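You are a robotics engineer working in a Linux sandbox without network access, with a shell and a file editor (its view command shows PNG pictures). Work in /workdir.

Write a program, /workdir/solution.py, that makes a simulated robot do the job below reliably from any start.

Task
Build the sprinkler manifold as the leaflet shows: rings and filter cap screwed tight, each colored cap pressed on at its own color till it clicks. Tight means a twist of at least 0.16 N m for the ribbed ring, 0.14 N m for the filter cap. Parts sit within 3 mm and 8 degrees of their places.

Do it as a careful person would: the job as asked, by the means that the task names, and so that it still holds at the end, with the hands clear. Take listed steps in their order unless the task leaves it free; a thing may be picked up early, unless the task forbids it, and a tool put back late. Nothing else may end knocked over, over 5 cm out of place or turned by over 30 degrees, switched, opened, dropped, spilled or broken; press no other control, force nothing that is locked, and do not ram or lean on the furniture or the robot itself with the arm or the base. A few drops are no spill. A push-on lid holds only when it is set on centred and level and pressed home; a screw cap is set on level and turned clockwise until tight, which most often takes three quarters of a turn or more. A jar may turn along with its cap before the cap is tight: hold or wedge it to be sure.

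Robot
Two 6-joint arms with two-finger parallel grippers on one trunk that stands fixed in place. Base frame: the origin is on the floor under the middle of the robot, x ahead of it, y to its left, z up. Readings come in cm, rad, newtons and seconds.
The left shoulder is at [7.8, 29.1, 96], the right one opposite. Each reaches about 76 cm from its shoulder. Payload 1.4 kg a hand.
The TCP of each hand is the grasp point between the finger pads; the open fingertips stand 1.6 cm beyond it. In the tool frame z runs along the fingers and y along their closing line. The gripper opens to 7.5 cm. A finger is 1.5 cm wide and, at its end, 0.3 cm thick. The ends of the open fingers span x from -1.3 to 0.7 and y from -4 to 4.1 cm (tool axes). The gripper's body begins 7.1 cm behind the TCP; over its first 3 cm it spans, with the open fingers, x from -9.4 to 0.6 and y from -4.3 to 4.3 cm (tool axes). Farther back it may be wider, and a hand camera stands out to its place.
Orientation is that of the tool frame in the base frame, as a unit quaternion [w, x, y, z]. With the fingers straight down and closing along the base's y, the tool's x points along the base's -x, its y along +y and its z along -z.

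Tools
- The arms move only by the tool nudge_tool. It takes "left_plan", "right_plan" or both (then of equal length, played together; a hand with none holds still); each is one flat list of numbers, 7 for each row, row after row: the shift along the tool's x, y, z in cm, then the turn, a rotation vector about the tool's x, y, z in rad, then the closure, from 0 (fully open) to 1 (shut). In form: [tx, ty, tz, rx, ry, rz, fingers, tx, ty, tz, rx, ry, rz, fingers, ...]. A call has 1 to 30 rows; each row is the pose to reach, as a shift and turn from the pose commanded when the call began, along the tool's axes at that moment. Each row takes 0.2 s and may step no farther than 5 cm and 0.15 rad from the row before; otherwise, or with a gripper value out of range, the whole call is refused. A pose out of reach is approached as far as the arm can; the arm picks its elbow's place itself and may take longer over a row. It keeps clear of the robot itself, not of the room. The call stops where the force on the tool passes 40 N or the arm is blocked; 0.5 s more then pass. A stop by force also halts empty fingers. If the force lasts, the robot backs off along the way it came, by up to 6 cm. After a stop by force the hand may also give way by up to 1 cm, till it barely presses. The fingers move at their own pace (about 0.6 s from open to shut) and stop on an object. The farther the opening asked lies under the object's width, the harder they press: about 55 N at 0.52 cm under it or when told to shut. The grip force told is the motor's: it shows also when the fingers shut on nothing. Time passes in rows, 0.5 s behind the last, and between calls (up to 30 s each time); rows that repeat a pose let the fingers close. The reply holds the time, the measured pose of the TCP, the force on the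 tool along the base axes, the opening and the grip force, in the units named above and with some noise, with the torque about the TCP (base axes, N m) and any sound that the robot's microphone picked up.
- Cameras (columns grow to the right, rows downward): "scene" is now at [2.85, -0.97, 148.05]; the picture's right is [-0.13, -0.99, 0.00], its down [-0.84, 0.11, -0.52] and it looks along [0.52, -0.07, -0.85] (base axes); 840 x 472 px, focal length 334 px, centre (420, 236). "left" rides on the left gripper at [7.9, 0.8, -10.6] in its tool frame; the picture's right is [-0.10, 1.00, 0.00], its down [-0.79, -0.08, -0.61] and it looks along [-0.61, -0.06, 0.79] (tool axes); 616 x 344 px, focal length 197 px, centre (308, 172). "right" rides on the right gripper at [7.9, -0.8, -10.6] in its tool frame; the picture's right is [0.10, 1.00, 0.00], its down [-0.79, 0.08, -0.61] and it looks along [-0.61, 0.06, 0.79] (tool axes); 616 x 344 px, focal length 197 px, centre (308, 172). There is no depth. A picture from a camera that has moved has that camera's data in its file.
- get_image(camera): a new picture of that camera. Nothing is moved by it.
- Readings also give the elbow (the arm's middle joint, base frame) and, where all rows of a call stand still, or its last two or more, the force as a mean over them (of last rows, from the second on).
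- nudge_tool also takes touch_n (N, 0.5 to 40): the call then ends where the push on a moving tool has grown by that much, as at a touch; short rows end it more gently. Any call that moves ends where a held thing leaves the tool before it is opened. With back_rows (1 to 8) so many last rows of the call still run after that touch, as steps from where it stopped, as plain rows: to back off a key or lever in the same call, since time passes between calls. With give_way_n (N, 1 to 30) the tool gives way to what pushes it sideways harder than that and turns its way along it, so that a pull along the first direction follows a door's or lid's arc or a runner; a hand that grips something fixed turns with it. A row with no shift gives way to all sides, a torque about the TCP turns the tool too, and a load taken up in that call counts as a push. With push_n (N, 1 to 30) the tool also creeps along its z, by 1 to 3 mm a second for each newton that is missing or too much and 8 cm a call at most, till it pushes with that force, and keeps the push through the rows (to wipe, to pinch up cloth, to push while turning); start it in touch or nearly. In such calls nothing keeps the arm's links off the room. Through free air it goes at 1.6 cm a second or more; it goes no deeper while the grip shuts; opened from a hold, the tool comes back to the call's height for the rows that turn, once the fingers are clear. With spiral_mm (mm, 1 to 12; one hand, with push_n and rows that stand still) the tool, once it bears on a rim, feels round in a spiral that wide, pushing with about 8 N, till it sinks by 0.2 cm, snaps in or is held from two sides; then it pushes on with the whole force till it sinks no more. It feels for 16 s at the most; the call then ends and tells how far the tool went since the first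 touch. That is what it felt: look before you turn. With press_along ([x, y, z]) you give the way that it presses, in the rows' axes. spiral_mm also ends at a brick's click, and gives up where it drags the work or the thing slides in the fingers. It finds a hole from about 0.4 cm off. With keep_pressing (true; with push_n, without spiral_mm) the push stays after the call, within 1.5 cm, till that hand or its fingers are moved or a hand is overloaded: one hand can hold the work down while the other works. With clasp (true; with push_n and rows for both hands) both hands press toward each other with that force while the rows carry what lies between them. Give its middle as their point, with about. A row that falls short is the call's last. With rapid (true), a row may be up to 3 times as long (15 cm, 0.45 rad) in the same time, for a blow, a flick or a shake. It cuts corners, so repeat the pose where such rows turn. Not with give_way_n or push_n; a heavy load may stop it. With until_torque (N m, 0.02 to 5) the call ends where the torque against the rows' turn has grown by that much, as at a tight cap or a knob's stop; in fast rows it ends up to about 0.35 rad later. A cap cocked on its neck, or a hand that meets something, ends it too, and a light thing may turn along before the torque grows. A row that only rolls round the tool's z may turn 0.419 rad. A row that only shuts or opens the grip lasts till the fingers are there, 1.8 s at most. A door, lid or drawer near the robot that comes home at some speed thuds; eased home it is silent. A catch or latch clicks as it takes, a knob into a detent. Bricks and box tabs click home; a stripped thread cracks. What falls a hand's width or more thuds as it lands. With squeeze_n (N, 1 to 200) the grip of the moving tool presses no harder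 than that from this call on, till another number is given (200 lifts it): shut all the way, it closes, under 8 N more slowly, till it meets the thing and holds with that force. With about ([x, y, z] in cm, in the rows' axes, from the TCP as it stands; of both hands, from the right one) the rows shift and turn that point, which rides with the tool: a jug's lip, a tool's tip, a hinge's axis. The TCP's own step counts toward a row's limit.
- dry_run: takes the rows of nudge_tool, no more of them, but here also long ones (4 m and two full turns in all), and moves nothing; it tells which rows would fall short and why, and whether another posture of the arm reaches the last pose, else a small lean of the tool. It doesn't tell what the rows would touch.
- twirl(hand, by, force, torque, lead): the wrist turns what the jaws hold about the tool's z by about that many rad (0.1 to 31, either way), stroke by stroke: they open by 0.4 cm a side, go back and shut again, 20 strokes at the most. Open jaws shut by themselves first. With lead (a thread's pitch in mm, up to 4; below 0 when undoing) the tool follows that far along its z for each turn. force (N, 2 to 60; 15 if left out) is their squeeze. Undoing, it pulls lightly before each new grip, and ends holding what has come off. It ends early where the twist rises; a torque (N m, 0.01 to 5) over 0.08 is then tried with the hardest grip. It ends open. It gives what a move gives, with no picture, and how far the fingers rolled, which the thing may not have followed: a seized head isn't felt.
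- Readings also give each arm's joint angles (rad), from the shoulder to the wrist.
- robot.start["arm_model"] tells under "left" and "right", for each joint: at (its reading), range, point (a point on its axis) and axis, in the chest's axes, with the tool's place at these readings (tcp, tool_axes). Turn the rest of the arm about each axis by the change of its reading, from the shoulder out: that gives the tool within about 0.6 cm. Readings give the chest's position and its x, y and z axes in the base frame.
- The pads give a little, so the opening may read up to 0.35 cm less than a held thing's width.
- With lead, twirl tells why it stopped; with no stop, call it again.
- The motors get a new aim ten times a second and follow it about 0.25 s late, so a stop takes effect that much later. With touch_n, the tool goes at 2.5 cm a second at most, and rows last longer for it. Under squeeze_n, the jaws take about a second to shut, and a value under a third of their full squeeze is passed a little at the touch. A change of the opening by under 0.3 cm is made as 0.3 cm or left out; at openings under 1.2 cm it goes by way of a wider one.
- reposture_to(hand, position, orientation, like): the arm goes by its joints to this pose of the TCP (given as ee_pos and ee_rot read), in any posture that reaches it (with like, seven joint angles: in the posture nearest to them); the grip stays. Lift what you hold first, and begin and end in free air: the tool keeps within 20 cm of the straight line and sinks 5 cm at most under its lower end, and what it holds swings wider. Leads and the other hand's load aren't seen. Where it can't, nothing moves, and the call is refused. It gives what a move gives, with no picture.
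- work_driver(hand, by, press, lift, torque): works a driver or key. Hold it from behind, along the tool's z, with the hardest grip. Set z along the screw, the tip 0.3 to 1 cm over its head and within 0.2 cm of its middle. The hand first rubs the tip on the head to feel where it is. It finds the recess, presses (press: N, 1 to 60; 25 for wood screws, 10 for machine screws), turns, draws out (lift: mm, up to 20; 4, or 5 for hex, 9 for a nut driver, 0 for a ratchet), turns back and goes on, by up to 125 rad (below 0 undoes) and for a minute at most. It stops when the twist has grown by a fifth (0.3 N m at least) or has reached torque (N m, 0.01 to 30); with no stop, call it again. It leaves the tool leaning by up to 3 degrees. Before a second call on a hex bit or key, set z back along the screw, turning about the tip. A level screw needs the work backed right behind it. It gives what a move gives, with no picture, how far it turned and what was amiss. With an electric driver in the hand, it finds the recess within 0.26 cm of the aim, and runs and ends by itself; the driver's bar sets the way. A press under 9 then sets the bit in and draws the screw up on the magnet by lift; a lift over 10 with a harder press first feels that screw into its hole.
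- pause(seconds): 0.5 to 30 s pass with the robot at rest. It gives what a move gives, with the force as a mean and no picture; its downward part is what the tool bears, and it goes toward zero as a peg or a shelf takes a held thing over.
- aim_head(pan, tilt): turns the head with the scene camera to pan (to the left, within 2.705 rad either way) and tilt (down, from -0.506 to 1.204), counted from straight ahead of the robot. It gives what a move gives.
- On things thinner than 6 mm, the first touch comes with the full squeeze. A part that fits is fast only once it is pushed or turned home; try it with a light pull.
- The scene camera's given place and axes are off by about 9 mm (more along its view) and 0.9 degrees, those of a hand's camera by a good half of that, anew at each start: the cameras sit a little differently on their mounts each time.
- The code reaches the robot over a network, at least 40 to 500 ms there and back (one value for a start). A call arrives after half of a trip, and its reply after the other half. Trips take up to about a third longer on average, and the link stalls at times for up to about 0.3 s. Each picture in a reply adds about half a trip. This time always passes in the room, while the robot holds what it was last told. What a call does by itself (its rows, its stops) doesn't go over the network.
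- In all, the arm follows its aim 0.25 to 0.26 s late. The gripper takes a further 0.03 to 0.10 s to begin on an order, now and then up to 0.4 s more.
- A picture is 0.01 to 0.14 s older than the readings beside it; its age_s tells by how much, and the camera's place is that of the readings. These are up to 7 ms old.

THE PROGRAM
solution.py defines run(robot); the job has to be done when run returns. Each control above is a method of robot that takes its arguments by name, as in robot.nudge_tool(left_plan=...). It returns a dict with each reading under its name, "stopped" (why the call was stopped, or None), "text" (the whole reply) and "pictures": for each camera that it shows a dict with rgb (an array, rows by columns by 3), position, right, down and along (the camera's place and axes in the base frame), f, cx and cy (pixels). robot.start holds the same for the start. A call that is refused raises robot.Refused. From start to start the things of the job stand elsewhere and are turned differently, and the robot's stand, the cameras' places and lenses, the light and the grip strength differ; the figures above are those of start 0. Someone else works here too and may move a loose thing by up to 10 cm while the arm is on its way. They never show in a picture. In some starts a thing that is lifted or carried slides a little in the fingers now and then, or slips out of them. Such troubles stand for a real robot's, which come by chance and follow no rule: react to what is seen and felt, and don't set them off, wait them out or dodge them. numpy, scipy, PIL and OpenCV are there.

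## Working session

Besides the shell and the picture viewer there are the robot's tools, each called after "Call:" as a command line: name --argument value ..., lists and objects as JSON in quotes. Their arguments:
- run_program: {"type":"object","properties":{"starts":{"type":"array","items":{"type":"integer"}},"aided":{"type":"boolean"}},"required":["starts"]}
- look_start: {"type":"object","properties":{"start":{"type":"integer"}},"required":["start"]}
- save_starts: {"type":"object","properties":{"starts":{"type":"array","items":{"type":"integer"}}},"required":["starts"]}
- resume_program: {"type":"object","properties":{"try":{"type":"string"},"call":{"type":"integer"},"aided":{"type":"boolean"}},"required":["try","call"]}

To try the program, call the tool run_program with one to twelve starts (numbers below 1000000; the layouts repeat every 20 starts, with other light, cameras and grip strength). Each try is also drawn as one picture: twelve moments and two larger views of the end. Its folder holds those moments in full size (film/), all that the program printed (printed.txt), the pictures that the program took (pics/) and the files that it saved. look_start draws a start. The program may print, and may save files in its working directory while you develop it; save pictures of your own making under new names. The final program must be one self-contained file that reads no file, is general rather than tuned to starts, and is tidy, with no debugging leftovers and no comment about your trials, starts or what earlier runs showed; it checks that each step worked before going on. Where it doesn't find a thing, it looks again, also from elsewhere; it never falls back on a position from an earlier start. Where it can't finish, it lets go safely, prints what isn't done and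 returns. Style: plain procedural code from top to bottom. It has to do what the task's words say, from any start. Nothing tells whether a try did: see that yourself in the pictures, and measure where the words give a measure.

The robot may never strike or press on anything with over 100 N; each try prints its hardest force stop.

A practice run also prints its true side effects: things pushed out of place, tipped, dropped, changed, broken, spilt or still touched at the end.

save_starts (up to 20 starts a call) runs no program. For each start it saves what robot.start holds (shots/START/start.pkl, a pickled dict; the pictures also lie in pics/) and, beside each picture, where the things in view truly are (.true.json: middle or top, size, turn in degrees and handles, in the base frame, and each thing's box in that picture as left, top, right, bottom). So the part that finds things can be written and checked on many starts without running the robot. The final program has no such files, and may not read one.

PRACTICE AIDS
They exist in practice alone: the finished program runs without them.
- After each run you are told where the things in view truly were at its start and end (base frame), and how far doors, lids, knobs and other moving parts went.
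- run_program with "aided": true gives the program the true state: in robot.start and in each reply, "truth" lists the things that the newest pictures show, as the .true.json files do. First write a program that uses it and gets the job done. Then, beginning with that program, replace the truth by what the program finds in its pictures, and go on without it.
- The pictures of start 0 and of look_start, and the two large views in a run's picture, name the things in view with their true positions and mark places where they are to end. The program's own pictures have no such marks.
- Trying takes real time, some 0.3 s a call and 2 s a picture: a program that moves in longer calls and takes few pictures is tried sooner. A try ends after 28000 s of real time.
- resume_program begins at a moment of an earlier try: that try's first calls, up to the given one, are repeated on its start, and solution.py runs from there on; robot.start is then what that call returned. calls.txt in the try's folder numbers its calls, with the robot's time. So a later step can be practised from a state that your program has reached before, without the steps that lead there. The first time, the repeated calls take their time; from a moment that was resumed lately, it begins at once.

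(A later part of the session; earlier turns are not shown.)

```bash
cd /workdir && sed -n 1,620p solution.py
```

```text
"""Builds the sprinkler manifold in the order of its leaflet.

All places are in the board's frame (cm): the origin is on the table under the middle of the
plate, x points from the labels to the white pipe, y towards the filter, z up.
"""
from contextlib import suppress
from itertools import permutations
from types import SimpleNamespace

import cv2
import numpy as np
from scipy.optimize import least_squares
from scipy.spatial.transform import Rotation

cv2.setNumThreads(1)

# ---------------------------------------------------------------- what the things look like

WOOD, OLIVE, GREEN, BLACK = (215, 170, 105), (90, 95, 45), (32, 70, 35), (32, 26, 20)
WHITE, BRASS, GREY, TAN = (235, 220, 198), (190, 120, 30), (112, 105, 94), (200, 146, 86)
STEEL, SHINE, WIRE, MESH, RUST = (150, 135, 110), (225, 220, 210), (190, 162, 138), (135, 113, 108), (120, 80, 25)
SLATE = (135, 140, 155)
ZONE_COLOURS = {"red": (170, 35, 25), "blue": (50, 75, 125), "yellow": (210, 162, 35)}

# A loose part is a stack of tubes: foot, top, outer radius, inner radius, colour.
SHAPES = {
    "screen": [(0, 0.38, 1.22, 0.94, ZONE_COLOURS["blue"]), (0.38, 5.1, 1.2, 0.94, MESH),
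               (5.1, 5.48, 1.21, 0.94, ZONE_COLOURS["blue"])],
    "diaphragm": [(0.11, 0.4, 1.7, 0, BLACK), (0.4, 0.42, 1.31, 0.99, WHITE), (0.4, 1.52, 0.58, 0, WHITE)],
    "spring": [(0, 1.6, 0.85, 0.66, WIRE)],
    "bonnet": [(0.05, 0.52, 1.75, 0, BLACK), (0.52, 0.8, 2.22, 0, GREEN), (0.8, 2.05, 1.55, 0, GREEN),
               (2.05, 2.41, 1.33, 0, GREEN), (2.41, 2.6, 0.34, 0, RUST)],
    "filter cap": [(0, 2.65, 2.22, 0, GREY), (2.65, 2.94, 1.96, 0, GREY)],
    "ring": [(0, 1.04, 2.76, 2.37, BLACK), (1.04, 1.25, 2.76, 1.7, BLACK), (1.25, 1.41, 2.66, 1.7, BLACK)],
    "coil": [(0.02, 0.82, 1.34, 0.57, BLACK), (0.82, 2.04, 1.34, 0.57, TAN), (2.04, 2.81, 1.34, 0.57, BLACK),
             (2.81, 2.94, 1.24, 0.57, BLACK)],
    **{name + " cap": [(0, 1.22, 0.96, 0, rgb), (1.22, 1.36, 0.83, 0, rgb)] for name, rgb in ZONE_COLOURS.items()},
}
# A fallen part shows its hollow and catches the light differently; its axis has one of a few leans.
FALLEN_SHAPES = {
    **SHAPES,
    "screen": [(a, b, 1.22, 0.94, ZONE_COLOURS["blue"] if b - a < 1 else SLATE)
               for a, b in ((0, 0.38), (0.38, 2.55), (2.55, 2.93), (2.93, 5.1), (5.1, 5.48))],
    "bonnet": [(0.04, 0.05, 1.3, 0, (8, 16, 9)), (0.05, 0.52, 1.75, 0, GREEN), *SHAPES["bonnet"][1:]],
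    "filter cap": [(-0.01, 0, 1.9, 0, BLACK), *SHAPES["filter cap"]],
    "coil": [(a, b, radius, hole, SHINE if rgb == TAN else rgb) for a, b, radius, hole, rgb in SHAPES["coil"]],
    **{name + " cap": [(-0.01, 0, 0.56, 0, np.multiply(rgb, 0.35) - 2), *SHAPES[name + " cap"]] for name, rgb in ZONE_COLOURS.items()},
}
SAME_BOTH_WAYS = ("screen", "spring", "coil")
LEANS = {**{kind: [np.pi / 2] if kind in SAME_BOTH_WAYS else [np.pi / 2, np.pi] for kind in SHAPES},
         "bonnet": [2.13, np.pi], "diaphragm": [2.36]}
RADIUS = {kind: max(t[2] for t in shape) for kind, shape in SHAPES.items()}
HEIGHT = {kind: shape[-1][1] for kind, shape in SHAPES.items()}
COUNTS = {kind: 3 if kind in ("diaphragm", "spring", "bonnet", "ring", "coil") else 1 for kind in SHAPES}

VALVE_Y = (4.31, -4.39, -13.09)
CUP_X, STEM_X, FILTER_Y = 1.6, -4.4, 13.31
PLATE_TOP, CUP_FLOOR, CUP_TOP, STEM_FOOT, STEM_TOP = 1.2, 5.2, 6.1, 4.8, 8.7
THREAD_LEAD = 0.3
X_AXIS, Y_AXIS, UP = np.eye(3)
UPRIGHT = np.eye(4)


def tube(base, axis, length, radius, hole, rgb):
    return np.array([*base, *axis, length, radius, hole, *rgb])


def post(x, y, foot, top, radius, hole, rgb):
    return tube((x, y, foot), UP, top - foot, radius, hole, rgb)


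def part_tubes(kind, foot, axis=UP):
    shape = SHAPES[kind] if axis[2] > 0.5 else FALLEN_SHAPES[kind]
    return np.array([tube(foot + a * axis, axis, b - a, *rest) for a, b, *rest in shape])


def bare_board():
    """The board as tubes and as boxes (low corner, high corner, colour)."""
    pipe_x, pipe_z = 7.39, 2.79
    tubes = [post(CUP_X, FILTER_Y, PLATE_TOP, 6.14, 1.78, 1.35, BLACK),
             post(CUP_X, FILTER_Y, PLATE_TOP, PLATE_TOP + 0.1, 1.35, 0, BLACK),
             tube((pipe_x, -16.65, pipe_z), Y_AXIS, FILTER_Y + 16.65, 1.24, 0, WHITE),
             tube((pipe_x, -16.66, pipe_z), Y_AXIS, 1.6, 1.51, 0, WHITE),
             tube((3.1, FILTER_Y, pipe_z), X_AXIS, pipe_x - 3.1, 1.24, 0, WHITE),
             tube((CUP_X, 14.8, pipe_z), Y_AXIS, 2.02, 1.05, 0, BLACK),
             tube((CUP_X, 16.82, pipe_z), Y_AXIS, 1.18, 1.3, 0, BRASS)]
    boxes = [[-9.88, -18.1, 0, 9.88, 18.1, PLATE_TOP, *OLIVE]]
    for y, rgb in zip(VALVE_Y, ZONE_COLOURS.values()):
        boxes.append([-9.61, y - 3.03, PLATE_TOP, -7.74, y + 3.03, PLATE_TOP + 0.02, *rgb])
        tubes += [post(CUP_X, y, PLATE_TOP, CUP_FLOOR, 2.01, 0, GREEN),
                  post(CUP_X, y, CUP_FLOOR, CUP_TOP, 2.31, 1.89, GREEN),
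                  post(CUP_X, y, CUP_FLOOR, CUP_FLOOR + 0.01, 0.68, 0, BLACK),
                  post(STEM_X, y, pipe_z, STEM_FOOT, 1.24, 0, GREEN),
                  post(STEM_X, y, STEM_FOOT, STEM_TOP - 0.08, 0.49, 0, STEEL),
                  post(STEM_X, y, STEM_TOP - 0.08, STEM_TOP, 0.43, 0, SHINE),
                  tube((-6.27, y, pipe_z), X_AXIS, 10.88, 1.37, 0, GREEN),
                  tube((-7.43, y, pipe_z), X_AXIS, 1.16, 0.95, 0, BRASS),
                  tube((pipe_x, y - 1.7, pipe_z), Y_AXIS, 3.4, 1.51, 0, WHITE),
                  tube((4.61, y, pipe_z), X_AXIS, pipe_x - 4.61, 1.51, 0, WHITE)]
    return np.array(tubes), np.array(boxes)


BOARD_TUBES, BOARD_BOXES = bare_board()
NO_BOXES = BOARD_BOXES[:0]

# A finger's sections along the tool's z: z, lowest x, highest x, thickness.
FINGER = np.array([(1.6, -0.43, 0.69, 0.24), (0.35, -1.58, 0.71, 0.45), (-1.2, -2.57, 0.74, 0.71),
                   (-5.0, -5.2, 0.81, 2.22), (-6.3, -7.5, 0.81, 2.3)])
FULL_OPENING = 7.5


# ---------------------------------------------------------------- small geometry

inv = np.linalg.inv


def unit(v):
    return v / np.linalg.norm(v, axis=-1, keepdims=True)


def turn(vectors):
    return Rotation.from_rotvec(vectors).as_matrix()


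def turn_of(matrices):
    return Rotation.from_matrix(matrices).as_rotvec()


def spin(axis, angles):
    return turn(np.multiply.outer(angles, axis))


def cross(a, b):
    return a[..., [1, 2, 0]] * b[..., [2, 0, 1]] - a[..., [2, 0, 1]] * b[..., [1, 2, 0]]


def grid(*axes):
    return np.stack(np.meshgrid(*axes, indexing="ij"), -1).reshape(-1, len(axes))


def pose_of(position, rotation=np.eye(3)):
    position = np.asarray(position, float)
    pose = np.zeros(np.broadcast_shapes(position.shape[:-1], rotation.shape[:-2]) + (4, 4))
    pose[..., :3, :3], pose[..., :3, 3], pose[..., 3, 3] = rotation, position, 1
    return pose


def motion_pose(motion):
    return pose_of(motion[..., :3], turn(motion[..., 3:]))


def motion_between(a, b):
    """The shift and turn, along the outer axes, that lead from pose a to pose b."""
    return np.concatenate([b[..., :3, 3] - a[..., :3, 3], turn_of(b[..., :3, :3] @ a[..., :3, :3].swapaxes(-1, -2))], -1)


def moved(pose, motion):
    return pose_of(pose[..., :3, 3] + motion[..., :3], turn(motion[..., 3:]) @ pose[..., :3, :3])


def placed(pose, points):
    return points @ pose[..., :3, :3].swapaxes(-1, -2) + (pose[..., None, :3, 3] if pose.ndim > 2 else pose[:3, 3])


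# ---------------------------------------------------------------- pictures and the model

def make_view(picture):
    """A picture with its camera: C is its place, the columns of R are right, down and along."""
    u, _, v = np.linalg.svd(np.array([picture["right"], picture["down"], picture["along"]]).T)
    rgb = np.asarray(picture["rgb"], np.float32)
    return SimpleNamespace(rgb=rgb, f=picture["f"], centre=np.array([picture["cx"], picture["cy"]]),
                           C=np.array(picture["position"], float), R=u @ v,
                           hidden=np.zeros(rgb.shape[:2], np.uint8))


def project(view, points):
    local = (np.asarray(points) - view.C) @ view.R
    return local[..., :2] / np.maximum(local[..., 2:], 0.5) * view.f + view.centre


def rays(view, pixels):
    return unit(np.c_[(pixels - view.centre) / view.f, np.ones(len(pixels))] @ view.R.T)


def in_sight(view, pixels, margin=4):
    height, width = view.hidden.shape
    inside = ((pixels > margin) & (pixels < [width - margin, height - margin])).all(-1)
    at = np.where(inside[..., None], pixels, 0).astype(int)
    return inside & (view.hidden[at[..., 1], at[..., 0]] == 0)


def cast(origin, directions, tubes, boxes):
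    """Distance (1000 where only the table is met) and expected colour along rays."""
    axis, length, outer, inner = tubes[:, 3:6], tubes[:, 6], tubes[:, 7], tubes[:, 8]
    w = origin - tubes[:, :3]
    wa, da = (w * axis).sum(1), directions @ axis.T
    a, b, c = 1 - da * da + 1e-12, directions @ w.T - wa * da, (w * w).sum(1) - wa * wa
    with np.errstate(invalid="ignore", divide="ignore"):
        walls = [(-b - np.sqrt(b * b - a * (c - outer ** 2))) / a, (-b + np.sqrt(b * b - a * (c - inner ** 2))) / a]
        hits = [np.where((t > 0) & (np.abs(wa + t * da - length / 2) < length / 2), t, 1e3) for t in walls]
        t = (np.where(wa > length, length, 0) - wa) / da
        radial = c + 2 * b * t + a * t * t
        hits.append(np.where((t > 0) & (radial < outer ** 2) & (radial >= inner ** 2), t, 1e3))
    hits = np.hstack(hits)
    n, first = np.arange(len(directions)), hits.argmin(1)
    t = hits[n, first]
    face, k = np.divmod(first, len(tubes))
    upward = np.clip((w[k, 2] + t * directions[:, 2] - (wa[k] + t * da[n, k]) * axis[k, 2]) / outer[k], -1, 1)
    light = np.choose(face, [0.68 + 0.32 * upward, 0.4, 0.68 + 0.32 * np.abs(axis[k, 2])])
    rgb = np.where(t[:, None] < 1e3, tubes[k, 9:] * light[:, None], WOOD)
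    for box in boxes:
        with np.errstate(divide="ignore"):
            low, high = (box[:3] - origin) / directions, (box[3:6] - origin) / directions
        near = np.minimum(low, high)
        entry = near.max(1)
        hit = (entry > 0) & (entry < np.maximum(low, high).min(1)) & (entry < t)
        t[hit] = entry[hit]
        rgb[hit] = box[6:] * np.where(near[hit].argmax(1) == 2, 1, 0.55)[:, None]
    return t, rgb


def outline(view, tubes, boxes, gap):
    """Points, about gap pixels apart, and tangents on all rims, contours and box edges."""
    scale = view.f / gap / np.linalg.norm(tubes[:, :3] + tubes[:, 3:6] * tubes[:, 6:7] / 2 - view.C, axis=1)
    sizes = tubes[:, [7, 7, 8, 8, 6, 6]] * [6.3, 6.3, 6.3, 6.3, 1, 1]
    counts = np.minimum(np.ceil(sizes * scale[:, None] - 0.2), 90).astype(int).ravel()
    which = np.repeat(np.arange(len(counts)), counts)
    share = ((np.arange(len(which)) - (np.cumsum(counts) - counts)[which] + 0.5) / counts[which])[:, None]
    t, edge = tubes[which // 6], (which % 6)[:, None]
    axis, w = t[:, 3:6], view.C - t[:, :3]
    w = w - (w * axis).sum(1, keepdims=True) * axis
    distance = np.linalg.norm(w, axis=1, keepdims=True)
    e1, e2 = w / distance, cross(axis, w / distance)
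    radius = np.where(edge // 2 == 1, t[:, 8:9], t[:, 7:8])
    angle = np.where(edge >= 4, np.arccos(np.minimum(radius / distance, 1)) * (9 - 2 * edge), 2 * np.pi * share)
    points = [t[:, :3] + axis * t[:, 6:7] * np.where(edge >= 4, share, edge % 2)
              + radius * (e1 * np.cos(angle) + e2 * np.sin(angle))]
    tangents = [np.where(edge >= 4, axis, e2 * np.cos(angle) - e1 * np.sin(angle))]
    for box in boxes:
        size = box[3:6] - box[:3]
        scale = view.f / gap / np.linalg.norm(box[:3] + size / 2 - view.C)
        for along, side, level in grid([0, 1], [0, 1], [1, 0] if size[2] > 0.2 else [1]):
            count = int(min(size[along] * scale, 50)) + 1
            shares = np.tile([side, side, float(level)], (count, 1))
            shares[:, along] = (np.arange(count) + 0.5) / count
            points.append(box[:3] + shares * size)
            tangents.append(np.tile(np.eye(3)[along], (count, 1)))
    return np.vstack(points), np.vstack(tangents)


def normals_of(view, points, tangents):
    return unit(project(view, points + 0.01 * tangents) - project(view, points) + 1e-12)[:, ::-1] * [1, -1]


def clear_edges(view, points, tangents, tubes, boxes, shading=True):
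    """Those of the points that should show as plain edges (also by mere shading?), with normal and colour step."""
    keep = in_sight(view, project(view, points)) & ((points - view.C) @ view.R[:, 2] > 2)
    points, tangents = points[keep], tangents[keep]
    keep = cast(view.C, unit(points - view.C), tubes, boxes)[0] > np.linalg.norm(points - view.C, axis=1) - 0.08
    points, normals = points[keep], normals_of(view, points[keep], tangents[keep])
    pixels = project(view, points)
    a, b, c, d = (cast(view.C, rays(view, pixels + k * normals), tubes, boxes)[1] for k in (-1.6, -0.3, 0.3, 1.6))
    size = np.linalg.norm(c - b, axis=1)
    keep = (size > 14) & (np.linalg.norm(a - b, axis=1) + np.linalg.norm(d - c, axis=1) < 0.5 * size)
    keep &= shading | (np.linalg.norm(unit(c) - unit(b), axis=1) > 0.001)
    return points[keep], normals[keep], (c - b)[keep]


def match_edges(view, points, normals, steps, reach):
    """The pixel of the best fitting edge along each normal, and its weight."""
    pixels = project(view, points)
    if len(points) == 0:
        return pixels, np.zeros(0)
    offsets = np.arange(-reach - 1, reach + 1.01, 0.5)
    profile = 0
    for k in (-1.2, 0, 1.2):
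        at = ((pixels + k * normals[:, ::-1] * [1, -1] - 0.5)[:, None] + offsets[:, None] * normals[:, None])
        profile = profile + cv2.remap(view.rgb, at.astype(np.float32), None, cv2.INTER_CUBIC,
                                      borderMode=cv2.BORDER_REPLICATE) / 3
    change = profile[:, 2:] - profile[:, :-2]
    slope = (change * unit(steps)[:, None]).sum(2)
    slope *= np.clip(slope / (np.linalg.norm(change, axis=2) + 1e-6), 0, 1) ** 2
    share = slope[:, 1:-1] / np.linalg.norm(steps, axis=1)[:, None]
    peak = (slope[:, 1:-1] >= slope[:, 2:]) & (slope[:, 1:-1] > slope[:, :-2])
    score = peak * np.minimum(share, 0.6 + 0.1 * share) * np.exp(-0.5 * (offsets[2:-2] / reach) ** 2)
    n, k = np.arange(len(points)), score.argmax(1) + 1
    a, b, c = slope[n, k - 1], slope[n, k], slope[n, k + 1]
    offset = offsets[k + 1] + 0.25 * np.clip((a - c) / np.minimum(a - 2 * b + c, -1e-6), -1, 1)
    weight = np.where((score.max(1) > 0.08) & (b > 3), np.clip(b / 20, 0.2, 1), 0)
    return pixels + offset[:, None] * normals, weight


def fit_motion(view, find_edges, pivot, prior, reaches):
    """Shifts and turns (about pivot) a model until its edges lie on those of the picture.

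    find_edges(move) gives the edges of the model as moved; prior is the information matrix of
    shift and turn. Returns the motion, its information, and how many edges and what share fit.
    """
    motion, information, errors, weight = np.zeros(6), np.zeros((6, 6)), np.zeros(0), np.zeros(0)
    for reach in reaches:
        points, normals, steps = find_edges(motion)
< truncated lines 302-341 >
...tones(rgb):
    """Brightness and two colour differences, in which the light's strength is a mere offset."""
    return np.log(rgb + 25.0) @ np.array([[0.3, 1.4, -1.2], [0.5, 0, 2.4], [0.2, -1.4, -1.2]], np.float32)


def coarse_fit(view, motions, blur):
    """Of these motions of the board, takes the one at which its colours best match the picture."""
    spots = grid(np.arange(-13, 13, 1.3), np.arange(-21, 21.1, 1.3), [2.0])
    spots = spots[in_sight(view, project(view, spots))]
    directions = unit(spots - view.C)
    distance, rgb = cast(view.C, directions, BOARD_TUBES, BOARD_BOXES)
    points = view.C + directions * np.minimum(distance, -view.C[2] / directions[:, 2])[:, None]
    expected, picture = tones(rgb), cv2.GaussianBlur(tones(view.rgb), (0, 0), blur)
    expected = expected - expected.mean(0)
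    scores = []
    for chunk in np.array_split(motions, len(motions) // 400 + 1):
        pixels = project(view, points @ Rotation.from_rotvec(chunk[:, 3:]).as_matrix().transpose(0, 2, 1) + chunk[:, None, :3])
        seen = cv2.remap(picture, (pixels - 0.5).astype(np.float32), None, cv2.INTER_NEAREST, borderMode=cv2.BORDER_REPLICATE)
        seen = (seen - seen.mean(1, keepdims=True)) * in_sight(view, pixels, 0)[..., None]
        scores.append((seen * expected).sum((1, 2)) / np.sqrt((seen ** 2).sum((1, 2)) * (expected ** 2).sum() + 1e-6))
    best = np.concatenate(scores).argmax()
    vars(view).update(vars(carried(view, motions[best], np.zeros(3))))


def find_board(view):
    """Looks for the board all over the table; leaves the head's view in the board's frame."""
    view.C = view.C - [55, -10, 74]
    for size, angle, blur in ((2.0, 0.12, 3.0), (0.5, 0.03, 1.2)):
        counts = (10, 17, 5) if size > 1 else (4, 4, 4)
        x, y, yaw = grid(*(np.arange(-n, n + 1) for n in counts)).T
        coarse_fit(view, np.c_[x * size, y * size, 0 * x, 0 * x, 0 * x, yaw * angle], blur)
    return fit_camera(view, BOARD_TUBES, np.zeros(3), spread(2.0, (0.015, 0.015, 0.05)), (4, 3, 2, 2))


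# ---------------------------------------------------------------- finding the loose parts

TABLE_X, TABLE_Y, CELL = np.arange(-38, 42, 0.25), np.arange(-70, 80, 0.25), 0.25


def sample(image, pixels):
    return cv2.remap(image, (pixels - 0.5).astype(np.float32), None, cv2.INTER_LINEAR, borderMode=cv2.BORDER_REPLICATE)


def mask_hulls(view, clouds, width):
    hidden = np.zeros_like(view.hidden)
    for corners in clouds:
        corners = np.linspace(corners, corners[::-1], 12).reshape(-1, 3)
        corners = corners[(corners - view.C) @ view.R[:, 2] > 1]
        if len(corners):
            cv2.fillConvexPoly(hidden, cv2.convexHull(project(view, corners).astype(np.int32)), 1)
    return SimpleNamespace(**{**vars(view), "hidden": view.hidden | cv2.dilate(hidden, np.ones((width, width)))})


def mask_tubes(view, tubes, width=3):
    return mask_hulls(view, [np.vstack([rim(t[:3], t[3:6], t[7]), rim(t[:3] + t[3:6] * t[6], t[3:6], t[7])]) for t in tubes], width)


def table_mask(view, tubes):
    """The view with the plate and these tubes masked out as well."""
    return mask_tubes(mask_hulls(view, [grid(*BOARD_BOXES[0, :6].reshape(2, 3).T)], 3), tubes, 5)


def rim(centre, axis, radius, count=12):
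    e1 = unit(cross(axis, np.array([0.6, 0.7, 0.1])))
    angles = np.arange(count)[:, None] * 2 * np.pi / count
    return centre + radius * (e1 * np.cos(angles) + cross(axis, e1) * np.sin(angles))


def wood_like(rgb, wood):
    light, warmth, green = np.moveaxis(tones(rgb) - tones(wood), -1, 0)
    return (light > -0.7) & (np.abs(warmth + np.clip(light, -0.25, 0.1)) < 0.3) & (np.abs(green) < 0.22)


def contrast(rgb, blur):
    """How a picture, scaled to the usual colour of the wood, differs from the wood."""
    blurred = cv2.GaussianBlur(rgb.astype(np.float32), (0, 0), blur)
    return (tones(blurred + 30) - tones(np.float32(WOOD) + 30)) * np.float32([0.7, 1, 1])


def survey_table(view):
    """The table from above: the places that differ from the wood around, its colour, and the bare cells."""
    cells = grid(TABLE_X, TABLE_Y, [0.7]).reshape(len(TABLE_X), -1, 3)
    pixels = project(view, cells)
    seen = in_sight(view, pixels) & ((cells - view.C) @ view.R[:, 2] > 3)
    seen &= np.linalg.norm(cells - view.C, axis=-1) < 3.8 * view.C[2]
    top = sample(view.rgb, pixels)
    warm = seen & (top[..., 0] > top[..., 1]) & (top[..., 1] > 1.18 * top[..., 2]) & (top[..., 1] > 90)
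    wood = np.median(top[warm], axis=0) if warm.any() else np.float32(WOOD)
    bare = seen & wood_like(top, wood)
    around = cv2.GaussianBlur(np.dstack([top, seen + top[..., 0] * 0]) * bare[..., None], (0, 0), 12)
    on_table = seen & (around[..., 3] > 0.45 * cv2.GaussianBlur(np.float32(seen), (0, 0), 12))
    scaled = np.where(seen[..., None], top * WOOD * around[..., 3:] / (around[..., :3] + 0.01), WOOD)
    odd = cv2.GaussianBlur(np.linalg.norm(contrast(scaled, 1.5), axis=-1) * seen, (0, 0), 2)
    peaks = (odd == cv2.dilate(odd, np.ones((11, 11)))) & (odd > 0.1) & on_table
    return cells[peaks] * [1, 1, 0], wood, bare


def fallen_pose(kind, lean, heading):
    """The pose of a part that lies on the table with its middle over the origin."""
    rotation = spin(UP, heading) @ spin(Y_AXIS, lean)
    lowest = min(end * np.cos(lean) - radius * np.sin(lean) for *ends, radius, _, _ in SHAPES[kind] for end in ends)
    return pose_of(-HEIGHT[kind] / 2 * rotation[:, 2] * [1, 1, 0] - lowest * UP, rotation)


def rests_of(kind):
    """All the ways in which a part can rest on the table."""
    headings = np.arange(12 if kind in SAME_BOTH_WAYS else 24) * np.pi / 12
    return [UPRIGHT] + [fallen_pose(kind, lean, heading) for lean in LEANS[kind] for heading in (headings if lean < 3 else [0.0])]


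def match_models(view, spot, wood, models, cell=0.22, anywhere=False):
    """For each kind and rest: where near the spot it fits the picture best, what that explains, and how well."""
    sight = unit(spot + 1.2 * UP - view.C)
    across = unit(cross(sight, UP))
    steps = np.arange(-32, 33) * cell
    window = spot + 1.2 * UP + steps[:, None, None] * cross(across, sight) + steps[:, None] * across
    pixels = project(view, window)
    shown, rgb = in_sight(view, pixels, 1), sample(view.rgb, pixels)
    woody = shown & wood_like(rgb, wood)
    woody[:10] = woody[-10:] = woody[:, :10] = woody[:, -10:] = False
    if woody.sum() < 250:
        return []
    wood = np.median(rgb[woody], axis=0)
    woody = shown & wood_like(rgb, wood)
    seen = contrast(np.where(shown[..., None], rgb, wood) * WOOD / wood, 1.0) * shown[..., None]
    blur = np.hypot(1.0, 0.6 / np.linalg.norm(pixels[32, 33] - pixels[32, 32]))
    directions, found = unit(window[12:-12, 12:-12].reshape(-1, 3) - view.C), []
    for kind, rest in models:
        distance, expected = cast(view.C, directions, part_tubes(kind, spot + rest[:3, 3], rest[:3, 2]), NO_BOXES)
        expected = contrast(expected.reshape(41, 41, 3), blur)
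        energy = (expected ** 2).sum(-1)
        in_view = cv2.matchTemplate(np.float32(shown), energy, cv2.TM_CCORR) + 1e-3
        agreement = cv2.matchTemplate(seen, expected, cv2.TM_CCORR)
        strength = np.clip(agreement / in_view, 0.7, 1.4)
        near, wider = (cv2.dilate(np.uint8(distance < 1e3).reshape(41, 41), np.ones((k, k))) > 0 for k in (5, 9))
        covers_spot = near[32:7:-1, 32:7:-1] | anywhere
        gain = np.where(covers_spot & (in_view > 0.45 * energy.sum()), 2 * strength * agreement - strength ** 2 * in_view, -1)
        i, j = np.unravel_index(gain.argmax(), gain.shape)
        there = np.s_[i:i + 41, j:j + 41]
        ray = window[i + 20, j + 20] - view.C
        found.append(SimpleNamespace(
            kind=kind, rest=rest, at=(view.C + ray * (1.2 - view.C[2]) / ray[2]) * [1, 1, 0], gain=gain[i, j],
            share=gain[i, j] / ((seen[there][near] ** 2).sum() + 0.5), strength=agreement[i, j] / in_view[i, j],
            alone=woody[there][wider & ~near].sum() / (shown[there][wider & ~near].sum() + 1), whole=in_view[i, j] / energy.sum()))
    return found


def detect(view, tubes, near=np.zeros(3), within=1e3):
    """The loose parts that this view shows on the table; the plainest are masked out first."""
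    view, found = table_mask(view, tubes), []
    for least in (0.75, 0.45):
        spots, wood, _ = survey_table(view)
        matches = [match for spot in spots if np.linalg.norm(spot - near) < within
                   for match in match_models(view, spot, wood, [(kind, UPRIGHT) for kind in SHAPES])
                   if match.share > least and match.alone > 0.5 and 0.5 < match.strength < 2]
        for match in sorted(matches, key=lambda m: -m.gain * m.share):
            apart = all(np.linalg.norm(match.at - other.at) > RADIUS[match.kind] + RADIUS[other.kind] - 0.4 for other in found)
            if apart and in_sight(view, project(view, match.at + UP * HEIGHT[match.kind] * 0.8), 0):
                found.append(match)
                view = mask_tubes(view, part_tubes(match.kind, match.at))
    return sorted(found, key=lambda m: -m.share * m.whole)


def locate(view, tubes, part):
    """Where a part is in the view, near the place where it was last seen; None if it is not there."""
    view = table_mask(view, tubes)
    spots, wood, _ = survey_table(view)
    spots = [part.at] + [spot for spot in spots if np.linalg.norm(spot - part.at) < 4.5]
    matches = [match for spot in spots for match in match_models(view, spot, wood, [(part.kind, part.rest)])
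               if match.share > 0.3 and 0.4 < match.strength < 3]
    return max(matches, key=lambda match: match.share - 0.04 * np.sum((match.at - part.at) ** 2)).at if matches else None


def match_rests(view, tubes, part):
    """How well a part fits the view in each way in which it can rest."""
    view, spot, models = table_mask(view, tubes), part.at, [(part.kind, rest) for rest in rests_of(part.kind)]
    wood, cell = survey_table(view)[1], (np.hypot(2 * RADIUS[part.kind], HEIGHT[part.kind]) + 2) / 41
    for size in (max(cell, 0.16), cell):
        matches = match_models(view, spot, wood, models, size, anywhere=True)
        spot = max(matches, key=lambda match: match.share - 0.04 * np.sum((match.at - part.at) ** 2)).at if matches else spot
    return matches


# ---------------------------------------------------------------- the arms

SIDES = {"left": 1, "right": -1}
ARM_LINKS = np.array([(0, 26.4), (-6, 24.5), (0, 7.4)])
WRIST_TO_TCP = np.array([4.4, 0, 16.62])
FINGERS_DOWN = np.diag([-1.0, 1, -1])
JOINT_LOW = np.array([-2.0, -1.4, 0.42, -1.45, -1.4, -1.95])
JOINT_HIGH = np.array([2.0, 1.95, 2.9, 1.45, 1.4, 1.95])
# How far the true arm may differ from its readings: its base, its joints, its hand.
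ERROR_SIZES = np.r_[1.5, 1.5, 1.5, 0.012, 0.012, 0.03, [0.05] * 6, [0.25] * 3, [0.01] * 3]


def forward(q):
    """The tool's pose in the arm's own frame."""
    pitch = np.cumsum(q[..., 1:4], -1)
    out = 2 + np.cos(pitch) @ ARM_LINKS[:, 0] + np.sin(pitch) @ ARM_LINKS[:, 1]
    up = np.cos(pitch) @ ARM_LINKS[:, 1] - np.sin(pitch) @ ARM_LINKS[:, 0]
    rotation = spin(UP, q[..., 0]) @ spin(Y_AXIS, pitch[..., 2]) @ spin(X_AXIS, q[..., 4]) @ spin(UP, q[..., 5])
    return pose_of(np.stack([out * np.cos(q[..., 0]), out * np.sin(q[..., 0]), up], -1) + rotation @ WRIST_TO_TCP, rotation)


def inverse(pose):
    """The joint angles for a pose; out of reach, those of the stretched arm."""
    wrist = pose[..., :3, 3] - pose[..., :3, :3] @ WRIST_TO_TCP
    swing = np.arctan2(wrist[..., 1], wrist[..., 0])
    m = spin(UP, -swing) @ pose[..., :3, :3]
    pitch = np.arctan2(m[..., 0, 2], m[..., 2, 2]) % (2 * np.pi)
    upper, fore, last = np.linalg.norm(ARM_LINKS, axis=1)
    out, up = np.hypot(wrist[..., 0], wrist[..., 1]) - 2 - last * np.sin(pitch), wrist[..., 2] - last * np.cos(pitch)
    bend = np.arccos(np.clip((out ** 2 + up ** 2 - upper ** 2 - fore ** 2) / (2 * upper * fore), -1, 1))
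    shoulder = np.arctan2(out, up) - np.arctan2(fore * np.sin(bend), upper + fore * np.cos(bend))
    elbow = bend - np.arctan2(*ARM_LINKS[1])
    return np.stack([swing, shoulder, elbow, pitch - shoulder - elbow, -np.arcsin(np.clip(m[..., 1, 2], -1, 1)),
                     np.arctan2(m[..., 1, 0], m[..., 1, 1])], -1)


def tool_pose(arm, q, errors=None):
    """Where the tool truly is at these readings."""
    e = arm.errors if errors is None else errors
    return moved(arm.base @ motion_pose(e[:6]) @ forward(q + e[6:12]) @ motion_pose(e[12:]), arm.trim)


def joints_for(arm, pose):
    """The readings at which the tool truly has this pose."""
    e = arm.errors
    return inverse(inv(arm.base @ motion_pose(e[:6])) @ moved(pose, -arm.trim) @ inv(motion_pose(e[12:]))) - e[6:12]


def true_joints(arm, pose):
    origin = arm.base.copy()
    origin[:3, 3] += (tool_pose(arm, arm.first_q) - arm.base @ forward(arm.first_q))[:3, 3]
    return inverse(inv(origin) @ pose)


def body_room(arm, q):
    """How far the wrist and the camera are from the robot's own body."""
    wrist, camera = np.moveaxis(placed(arm.origin @ forward(q), np.array([-WRIST_TO_TCP, arm.mount[:3, 3]])), -2, 0)
    return np.min([wrist[..., 0] - 24.2 + np.maximum(wrist[..., 2] - 103, 0) + 3 * np.maximum(np.abs(wrist[..., 1]) - 42, 0),
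                   camera[..., 0] - 19 + 3 * np.maximum(camera[..., 2] - 85, 0) + 3 * np.maximum(np.abs(camera[..., 1]) - 45, 0),
                   np.linalg.norm((camera - arm.origin[:3, 3])[..., :2], axis=-1) - 10], axis=0)


def joint_room(arm, pose):
    """The least angle that a joint has left at this pose; below zero, the arm cannot stand so."""
    q = np.array([joints_for(arm, pose), true_joints(arm, pose)])
    return np.minimum(np.minimum(q - JOINT_LOW, JOINT_HIGH - q).min((0, -1)), body_room(arm, q[0]) / 12)


def here(arm):
    return tool_pose(arm, arm.q)


def aimed(arm):
    return tool_pose(arm, arm.aim)


def distance_from(arm, position):
    return np.linalg.norm((position - arm.base[:3, 3])[..., :2], axis=-1)


def facing(arm, position, tilt, yaw=0.0, roll=0.0):
    """The tool at this place, its fingers tilted away from the arm's base (and by yaw to the left)."""
    away = np.asarray(position, float) - arm.base[:3, 3]
    bearing = np.arctan2(away[..., 1], away[..., 0]) + yaw
    return pose_of(position, spin(UP, bearing) @ spin(-Y_AXIS, tilt) @ FINGERS_DOWN @ spin(UP, roll))


def read_pose(reading, name):
    rotation = Rotation.from_quat(np.roll(reading[name + "_ee_rot"], -1)).as_matrix()
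    return pose_of(reading[name + "_ee_pos"], rotation)


def make_arm(name, start, room):
    origin, view = pose_of([6, 30 * SIDES[name], 96]), make_view(start["pictures"][name])
    mount = inv(read_pose(start, name)) @ pose_of(view.C, view.R)
    arm = SimpleNamespace(name=name, origin=origin, base=room @ origin, given_mount=mount, mount=mount,
                          errors=np.zeros(len(ERROR_SIZES)), trim=np.zeros(6), sightings=[], closure=0.0, held=None,
```

```bash
cd /workdir && sed -n 620,1010p solution.py
```

```text
                          errors=np.zeros(len(ERROR_SIZES)), trim=np.zeros(6), sightings=[], closure=0.0, held=None,
                          aim_known=False, sighted=False, stopped=False)
    take_reading(arm, start)
    arm.first_q = arm.aim = arm.q
    return arm


def take_reading(arm, reading):
    arm.q = inverse(inv(arm.origin) @ read_pose(reading, arm.name))
    arm.opening, arm.joint_readings = reading[arm.name + "_opening"], list(reading[arm.name + "_joint angles"])
    arm.force = np.array(reading.get(arm.name + "_mean force", reading[arm.name + "_ft_force"]))
    arm.moment = np.array(reading[arm.name + "_moment"])


def send(job, arm, joints, hold=2, **options):
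    """Plays rows of joint angles, with the arm's closure, and holds the last a little; tells whether they ran to the end."""
    rows = motion_between(np.eye(4), inv(forward(arm.aim)) @ forward(np.array(list(joints) + [joints[-1]] * hold)))
    plan = np.c_[rows, np.full(len(rows), arm.closure)]
    try:
        reply = job.robot.nudge_tool(**{arm.name + "_plan": plan.ravel().tolist()}, **options)
    except job.robot.Refused as refusal:
        print("A move was refused:", refusal)
        return False
    take_reading(arm, reply)
    job.sounds += reply["text"].partition("heard:")[2].split()
    out_of_reach = "out of reach" in reply["text"]
    done = not reply["stopped"] and not (out_of_reach and np.linalg.norm((forward(arm.q) - forward(joints[-1]))[:3, 3]) > 0.4)
    arm.aim, arm.stopped = joints[-1] if done else arm.q, bool(reply["stopped"])
    arm.aim_known &= done and not out_of_reach
    if "push_n" in options and done:
        renew_aim(job, arm)
    return done


def renew_aim(job, arm):
    """Commands the present pose outright, since a stop or a steady push leaves the commanded one unknown."""
    pose, arm.aim, arm.aim_known = arm.origin @ forward(arm.q), arm.q, False
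    with suppress(job.robot.Refused):
        take_reading(arm, job.robot.reposture_to(hand=arm.name, position=pose[:3, 3].tolist(), like=arm.joint_readings,
                                                 orientation=np.roll(Rotation.from_matrix(pose[:3, :3]).as_quat(), 1).tolist()))
        arm.aim_known = True


def rows_along(arm, joints, step):
    """Of a dense path of joint angles, rows that are short enough for the robot to follow."""
    poses = tool_pose(arm, joints)
    motions = motion_between(poses[:-1], poses[1:])
    sizes = np.max([np.linalg.norm(motions[:, :3], axis=1) / step, np.linalg.norm(motions[:, 3:], axis=1) / 0.11,
                    np.abs(np.diff(joints, axis=0)).max(1) / 0.16,
                    np.abs(np.diff(true_joints(arm, poses) - joints, axis=0)).max(1) / 0.02], axis=0)
    along = np.r_[0, np.cumsum(sizes + 1e-6)]
    return np.array([np.interp(np.linspace(0, along[-1], int(along[-1]) + 2)[1:], along, q) for q in joints.T]).T


def play(job, arm, joints, step=3.5, **options):
    rows = rows_along(arm, joints, step)
    return all(send(job, arm, chunk, **options) for chunk in np.array_split(rows, len(rows) // 27 + 1))


def straight(arm, a, b):
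    return joints_for(arm, moved(a, np.linspace(0, motion_between(a, b), 12)))


def move(job, arm, pose, step=1.0, **options):
    return play(job, arm, straight(arm, aimed(arm), pose), step, **options)


def set_jaws(job, arm, opening, **options):
    arm.closure = float(np.clip(1 - opening / FULL_OPENING, 0, 1))
    send(job, arm, [arm.aim], **options)


# ---------------------------------------------------------------- the hand cameras

def finger_corners(opening, side):
    z, low, high, thickness = FINGER.T
    return np.array([np.c_[x, side * (opening / 2 + 0.05 + y), z] for x in (low, high) for y in (0 * z, thickness)])


def take_picture(job, arm):
    """A new picture of the hand's camera, in the tool's frame."""
    reply = job.robot.get_image(camera=arm.name)
    job.sounds += reply["text"].partition("heard:")[2].split()
    view = make_view(reply["pictures"][arm.name])
    arm.q = inverse(inv(arm.origin) @ pose_of(view.C, view.R) @ inv(arm.given_mount))
    view.C, view.R = arm.mount[:3, 3], arm.mount[:3, :3]
    return view


def fit_mount(arm, view):
    """Finds where the camera truly sits, around its given place, from the outline of the fingers."""
    points, tangents = [], []
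    for side in (-1, 1):
        inner, _, flat, outer = finger_corners(arm.opening, side)
        corners = np.vstack([outer[3::-1], flat[0], inner[:3]])
        for a, b, count in zip(corners, corners[1:], (12, 8, 3, 1, 3, 4, 8)):
            points += list(a + (b - a) * (np.arange(count)[:, None] + 0.5) / count)
            tangents += [side * unit(b - a)] * count
    points, tangents, fits = np.array(points), np.array(tangents), []

    def find_edges(motion):
        shifted = view.C + motion[:3] + (points - view.C) @ turn(motion[3:]).T
        return shifted, normals_of(view, shifted, tangents), np.tile([-100.0, -90, -70], (len(points), 1))

    for guess in arm.given_mount @ pose_of(grid([-0.7, 0, 0.7], [-0.7, 0, 0.7], np.linspace(-1.8, 1.8, 5))):
        view.C, view.R = guess[:3, 3], guess[:3, :3]
        fit = fit_motion(view, find_edges, view.C, spread(0.5, 0.009), (10, 7, 5, 3, 2, 2))
        other = carried(view, fit.motion, view.C)
        fits.append(SimpleNamespace(mount=pose_of(other.C, other.R), count=fit.count))
    return max(fits, key=lambda fit: fit.count)


def placed_view(arm, view):
    """The picture as placed by the arm's calibration, with the hand masked out."""
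    hidden, camera = view.hidden.copy(), here(arm) @ arm.mount
    view.C, view.R = arm.mount[:3, 3], arm.mount[:3, :3]
    for corners in (finger_corners(arm.opening, -1), finger_corners(arm.opening, 1), grid([-9.4, 0.9], [-5, 5], [-6.3, -9])):
        cv2.fillConvexPoly(hidden, cv2.convexHull(project(view, corners.reshape(-1, 3)).astype(np.int32)), 1)
    return SimpleNamespace(**{**vars(view), "C": camera[:3, 3], "R": camera[:3, :3], "hidden": cv2.dilate(hidden, np.ones((5, 5)))})


def hand_view(job, arm):
    return placed_view(arm, take_picture(job, arm))


def calibrate(arm):
    """Fits the arm's errors to all the poses at which its camera has seen the board."""
    q, cameras, weights = map(np.array, zip(*arm.sightings))
    seen, arm.trim = cameras @ inv(arm.mount), np.zeros(6)

    def misses(errors):
        return np.r_[(weights @ motion_between(seen, tool_pose(arm, q, errors))[..., None]).ravel(), errors / ERROR_SIZES]

    arm.errors = least_squares(misses, arm.errors, x_scale=ERROR_SIZES, loss="soft_l1", f_scale=2, max_nfev=6).x


def sight_board(job, arm, view, learn=True):
    """Fits the view to the board and corrects the arm's calibration by it; tells whether it fitted."""
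    pivot, tubes = here(arm)[:3, 3], board_tubes(job)
    if len(arm.sightings) < 3:
        for size, count, blur in ((0.03, 3 if arm.sightings else 6, 4.0), (0.01, 3, 2.0)):
            steps = np.arange(-count, count + 1) * size
            turns = grid(steps, steps, steps)
            coarse_fit(view, np.c_[view.C - turn(turns) @ view.C, turns], blur)
        fit = fit_camera(view, tubes, pivot, spread(2.0, 0.06), (8, 6, 4, 3, 2))
    else:
        wider, fit = SimpleNamespace(**vars(view)), fit_camera(view, tubes, pivot, spread(0.4, 0.015), (8, 5, 3, 2))
        if fit.share < 0.5 and fit.expected > 400:
            other = fit_camera(wider, tubes, pivot, spread(1.0, 0.03), (20, 16, 12, 8, 5, 3, 2))
            if other.share > fit.share + 0.08:
                fit, view.C, view.R = other, wider.C, wider.R
    if fit.count < 80 or fit.share < 0.39:
        return False
    if learn:
        covariance = 4 * inv(fit.information + spread(5, 0.2)) + inv(spread(0.06, 0.003))
        arm.sightings.append((arm.q, pose_of(view.C, view.R), np.linalg.cholesky(inv(covariance)).T))
        calibrate(arm)
    arm.trim = np.zeros(6)
    arm.trim = motion_between(here(arm), pose_of(view.C, view.R) @ inv(arm.mount))
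    return True


# ---------------------------------------------------------------- moving without touching anything

TRAVEL_HEIGHT, CARRYING_HEIGHTS = 12.0, (4.0, 6.0, 8.0, 10.0)


def board_tubes(job):
    return np.vstack([BOARD_TUBES] + [part_tubes(part.kind, part.at) for part in job.built])


def fixtures(job):
    return np.vstack([board_tubes(job)] + job.walls)


def obstacles(job, spare=None):
    """All that stands on the table, as tubes."""
    loose = [post(*part.at[:2], 0, HEIGHT[part.kind] + 0.2, RADIUS[part.kind] + 0.3, 0, WOOD)
             for part in job.loose if part is not spare]
    return np.vstack([fixtures(job)] + loose)


def from_plate(points):
    return np.linalg.norm(np.maximum(np.abs(points) - BOARD_BOXES[0, 3:6], 0), axis=-1)


def room_at(job, spots, spare=None):
    """How far these places on the table are from the plate and from the loose parts."""
    room = from_plate(spots)
    for part in job.loose:
        if part is not spare:
            room = np.minimum(room, np.linalg.norm(spots - part.at, axis=-1) - RADIUS[part.kind])
    return room


def hand_balls(arm, opening):
    """The hand as balls in the tool's frame (x, y, z, radius), with a margin that grows away from the tips."""
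    z = np.array([1.6, 1.0, 0.35, -0.4, -1.2, -2.1, -3, -4, -5, -6.3])
    low, high, thickness = (np.interp(-z, -FINGER[:, 0], FINGER[:, k]) for k in (1, 2, 3))
    fingers = [np.c_[low + (high - low) * u, side * (opening / 2 + 0.05 + v * thickness), z, 0.15 - 0.07 * z]
               for u, v, side in grid([0, 0.5, 1], [0, 1], [-1, 1])]
    camera = np.c_[placed(arm.given_mount, grid([-0.6, 0.6], [-0.6, 0.6], [-0.9, -2.1])), np.full(8, 0.95)]
    body = [grid([-8, -4.4, -0.8], [-3.2, 0, 3.2], [-8.4], [2.2]), grid([-8.6, -7, -5.4], np.linspace(-3.4, 3.4, 5), [-6.3], [1.4]),
            [-4.4, 0, -12, 4.0], grid([-4.4], [0], [-17, -21, -25], [5.5])]
    return np.vstack(fingers + body + [camera, np.linspace([-1.6, 0, -13.8, 1.1], camera.mean(0), 8)])


def clearance(poses, balls, tubes, table=0.0):
    """For each pose of the tool, the least gap between its balls and the table, the plate or a tube."""
    points, radii = placed(poses, balls[:, :3]).astype(np.float32), balls[:, 3]
    gaps = np.minimum(points[..., 2] - table, from_plate(points))
    low, high = points.min((0, 1)) - 6, points.max((0, 1)) + 6
    for t in tubes.astype(np.float32):
        ends = np.array([t[:3], t[:3] + t[3:6] * t[6]])
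        if (ends.max(0) + t[7] > low).all() and (ends.min(0) - t[7] < high).all():
            offset = points - t[:3]
            along = offset @ t[3:6]
            across = np.sqrt(np.maximum(np.einsum("ijk,ijk->ij", offset, offset) - along ** 2, 0))
            beside = np.maximum(across - t[7], t[8] - across if t[8] else 0)
            gaps = np.minimum(gaps, np.hypot(np.maximum(beside, 0), np.maximum(np.abs(along - t[6] / 2) - t[6] / 2, 0)))
    return (gaps - radii).min(-1)


def raised(pose, height):
    return moved(pose, np.multiply.outer(height, [0, 0, 1.0, 0, 0, 0]))


def drawn_in(arm, pose, least=0.0):
    """The pose, drawn towards the middle of the arm's range by at least this much and till it is well in reach."""
    towards = unit((arm.base - pose)[:3, 3] * [1, 1, 0]) * np.sign(distance_from(arm, pose[:3, 3]) - 42)
    poses = moved(pose, np.multiply.outer(least + np.arange(0, 12, 0.5), np.r_[towards, 0, 0, 0]))
    room = joint_room(arm, poses)
    return poses[np.argmax(room >= min(0.1, room.max() - 0.02))]


def travel(job, arm, goal):
    """Takes the tool up, across above all things, and down to the goal, a held part low and slowly; tells whether it got there."""
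    balls, start = hand_balls(arm, FULL_OPENING), aimed(arm)
    if arm.held:
        ends = np.vstack([rim(level * UP, UP, RADIUS[arm.held.kind]) for level in (0, HEIGHT[arm.held.kind])])
        balls = np.vstack([balls, np.c_[placed(arm.held.pose, ends), np.full(len(ends), 0.3)]])

    def above(pose, height, pull=0.0):
        lowest = (placed(pose, balls[:, :3])[:, 2] - balls[:, 3]).min()
        return drawn_in(arm, raised(pose, max(height - lowest, 0)), pull * (distance_from(arm, pose[:3, 3]) > 45))

    routes = []
    for pull, height in [*grid([0], CARRYING_HEIGHTS if arm.held else []), *grid([0, 6, 12], [TRAVEL_HEIGHT, TRAVEL_HEIGHT + 4])]:
        a, b = above(start, height, pull), above(goal, height, pull)
        across = np.linspace(joints_for(arm, a), joints_for(arm, b), 30)
        routes.append((clearance(tool_pose(arm, across), balls, obstacles(job)).min(), min(height, TRAVEL_HEIGHT), across, a, b))
        if routes[-1][0] > 1.5:
            break
    _, height, across, a, b = max(routes, key=lambda route: route[0])
    up, down = above(start, height), above(goal, height)
    path = [straight(arm, start, up), straight(arm, up, a), across, straight(arm, b, down), straight(arm, down, goal)]
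    arrived = play(job, arm, np.vstack(path), 2.0 if arm.held else 3.5)
    arm.trim = np.zeros(6)
    if not arm.aim_known:
        renew_aim(job, arm)
    return arrived


def parking_pose(arm):
    position, bearing = ([10, 18, 4], 1.0) if arm.name == "left" else ([6, -24, 4], -1.3)
    return pose_of(position, spin(UP, bearing) @ FINGERS_DOWN)


def park(job, arm):
    """Takes the arm to the side, out of the other arm's way and out of the head's view."""
    goal = parking_pose(arm)
    for _ in range(2):
        if np.linalg.norm((forward(arm.q) - goal)[:3, 3]) > 3:
            travel(job, arm, tool_pose(arm, inverse(goal)))


# ---------------------------------------------------------------- taking a part

# How high above a part's foot the fingertips take it, its radius there, and the squeeze.
GRIPS = {"screen": (4.3, 1.25, 30), "diaphragm": (0.55, 0.59, 55), "spring": (0.55, 0.85, 45), "bonnet": (1.15, 1.53, 55),
         "filter cap": (1.0, 2.26, 45), "ring": (0.35, 2.75, 45), "coil": (1.3, 1.33, 55),
         **{name + " cap": (0.35, 0.94, 50) for name in ZONE_COLOURS}}
PAD, RAKE_LAG = np.array([0, 0, 1.05]), 1.4
TILTS, YAWS = np.arange(-0.2, 1.11, 0.05), np.arange(-1.5, 1.51, 0.1)


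def stands(part):
    return part.rest[2, 2] > 0.5


def waist_of(kind):
    """The middle of a part's widest pieces, from its foot."""
    return UP * np.mean([piece[:2] for piece in SHAPES[kind] if piece[2] > RADIUS[kind] - 0.05])


def grip_of(part):
    """As in GRIPS, for a part as it rests: a fallen one is taken across its waist."""
    return GRIPS[part.kind] if stands(part) else (max(placed(part.rest, waist_of(part.kind))[2] - 0.5, 0.3), RADIUS[part.kind], 45)


def poses_down_to(arm, point, tilts, yaws):
    """The tool's poses, by tilt and yaw, whose fingertips reach down to this point on either side of it."""
    tilt, yaw = grid(tilts, yaws).T
    return facing(arm, point + np.outer(0.55 * np.cos(tilt) + 0.69 * np.abs(np.sin(tilt)), UP), tilt, yaw) @ pose_of(-PAD)


def grip_poses(arm, kind, foot):
    """All the ways to hold a part that stands at foot."""
    return poses_down_to(arm, foot + GRIPS[kind][0] * UP, TILTS, YAWS)


def merits(arm, poses, opening, tubes, rise=2):
    """How good these poses are to work in and to rise from; those out of reach or too close to things get minus infinity."""
    room = np.minimum(joint_room(arm, poses), joint_room(arm, raised(poses, rise)))
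    gap = np.full(len(poses), -1.0)
    if (room > 0).any():
        gap[room > 0] = clearance(poses[room > 0], hand_balls(arm, opening), tubes)
    away = unit((poses[:, :3, 3] - arm.base[:3, 3]) * [1, 1, 0])
    merit = 3 * np.minimum(room, 0.15) + np.minimum(room, 0.45) + 2 * np.minimum(gap, 0.3)
    return np.where(gap > 0, merit - 0.5 * np.arccos(-poses[:, 2, 2].clip(-1, 1)) - 0.3 * (poses[:, :3, 1] * away).sum(1) ** 2, -np.inf)


def jaw_width(part):
    return 2 * grip_of(part)[1] + min(2 * grip_of(part)[1], 1.7)


def misses_at(job, part):
    """The grips that have failed where this part stands."""
    return [miss for miss in job.misses if np.linalg.norm(miss[:2, 3] - part.at[:2]) < 2]


def is_hidden(job, arm, poses, point):
    """Tells for these poses of the tool whether the board hides the point from the hand's camera."""
    return cast(point, unit((poses @ arm.mount)[:, :3, 3] - point), board_tubes(job), BOARD_BOXES)[0] < 1e3


def merits_at(job, arm, part, poses):
    """The merits of these grips on a loose part; it counts against one if it has failed or the board blocks the view."""
    merit = merits(arm, poses, jaw_width(part), obstacles(job, part))
    for height, cost in ((0, 0.1), (2, 0.2), (5, 1.0)):
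        merit -= cost * is_hidden(job, arm, raised(poses, height), part.at + 0.5 * UP)
    for miss in misses_at(job, part):
        merit -= 0.25 * (np.linalg.norm(motion_between(miss, poses)[:, 3:], axis=1) < 0.25)
    return merit


def grip_merits(job, arm, part):
    poses = grip_poses(arm, part.kind, part.at)
    return poses, merits_at(job, arm, part, poses)


def choose_grip(job, arm, part, goal, rise=2):
    """The best grip that serves both where the part stands and at its goal, and its merit."""
    poses, merit = grip_merits(job, arm, part)
    there = merits(arm, grip_poses(arm, part.kind, goal), 2 * GRIPS[part.kind][1] + 0.6, obstacles(job, part), rise)
    merit += there.reshape(len(TILTS), -1).max(1).repeat(len(YAWS))
    return poses[merit.argmax()], merit.max()


def silhouettes(view, around):
    """The picture with all made black that is finely striped, or greyer than the wood around this point."""
    shades, box = tones(view.rgb), np.ones((5, 5))
    wood = np.median(sample(shades, project(view, rim(around, UP, 1.8, 40))[None])[0], axis=0)
    stripes = cv2.morphologyEx(shades[..., 0], cv2.MORPH_CLOSE, box) - cv2.morphologyEx(shades[..., 0], cv2.MORPH_OPEN, box)
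    odd = np.clip(np.maximum(stripes / 0.25, (wood[1] - shades[..., 1]) / 0.35) - 0.3, 0, 1)
    odd = cv2.GaussianBlur(cv2.morphologyEx(odd.astype(np.float32), cv2.MORPH_CLOSE, np.ones((3, 3))), (0, 0), 0.7)
    return SimpleNamespace(**{**vars(view), "rgb": (1 - odd[..., None]) * np.float32(WOOD)})


def part_edges(view, kind, pose, around, outlined):
    """The edges by which a part is measured: those between its colours, or its mere outline."""
    foot, axis = pose[:3, 3], pose[:3, 2]
    own = np.array([tube(foot, axis, HEIGHT[kind], RADIUS[kind], 0, (1, 1, 1))]) if outlined else part_tubes(kind, foot, axis)
    points, normals, steps = clear_edges(view, *outline(view, own, NO_BOXES, 1.5), np.vstack([own, around]), BOARD_BOXES, False)
    keep = np.linalg.norm(steps, axis=1) > (280 if outlined else 0)
    return points[keep], normals[keep], steps[keep]


def fit_part(job, view, kind, pose, prior, reaches):
    """Fits a part, expected with its foot and axis at pose, to the picture; a spring over the table by its outline."""
    around, pivot = board_tubes(job), pose[:3, 3] + pose[:3, 2] * HEIGHT[kind] / 2
    outlined = kind == "spring" and pivot[2] < CUP_FLOOR
    view = mask_tubes(silhouettes(view, pose[:3, 3]), job.walls) if outlined else view

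    def shifted(motion):
        return pose_of(pivot + motion[:3], turn(motion[3:])) @ pose_of(-pivot) @ pose

    fit = fit_motion(view, lambda motion: part_edges(view, kind, shifted(motion), around, outlined), pivot, prior, reaches)
    fit.pose = shifted(fit.motion)
    return fit
```

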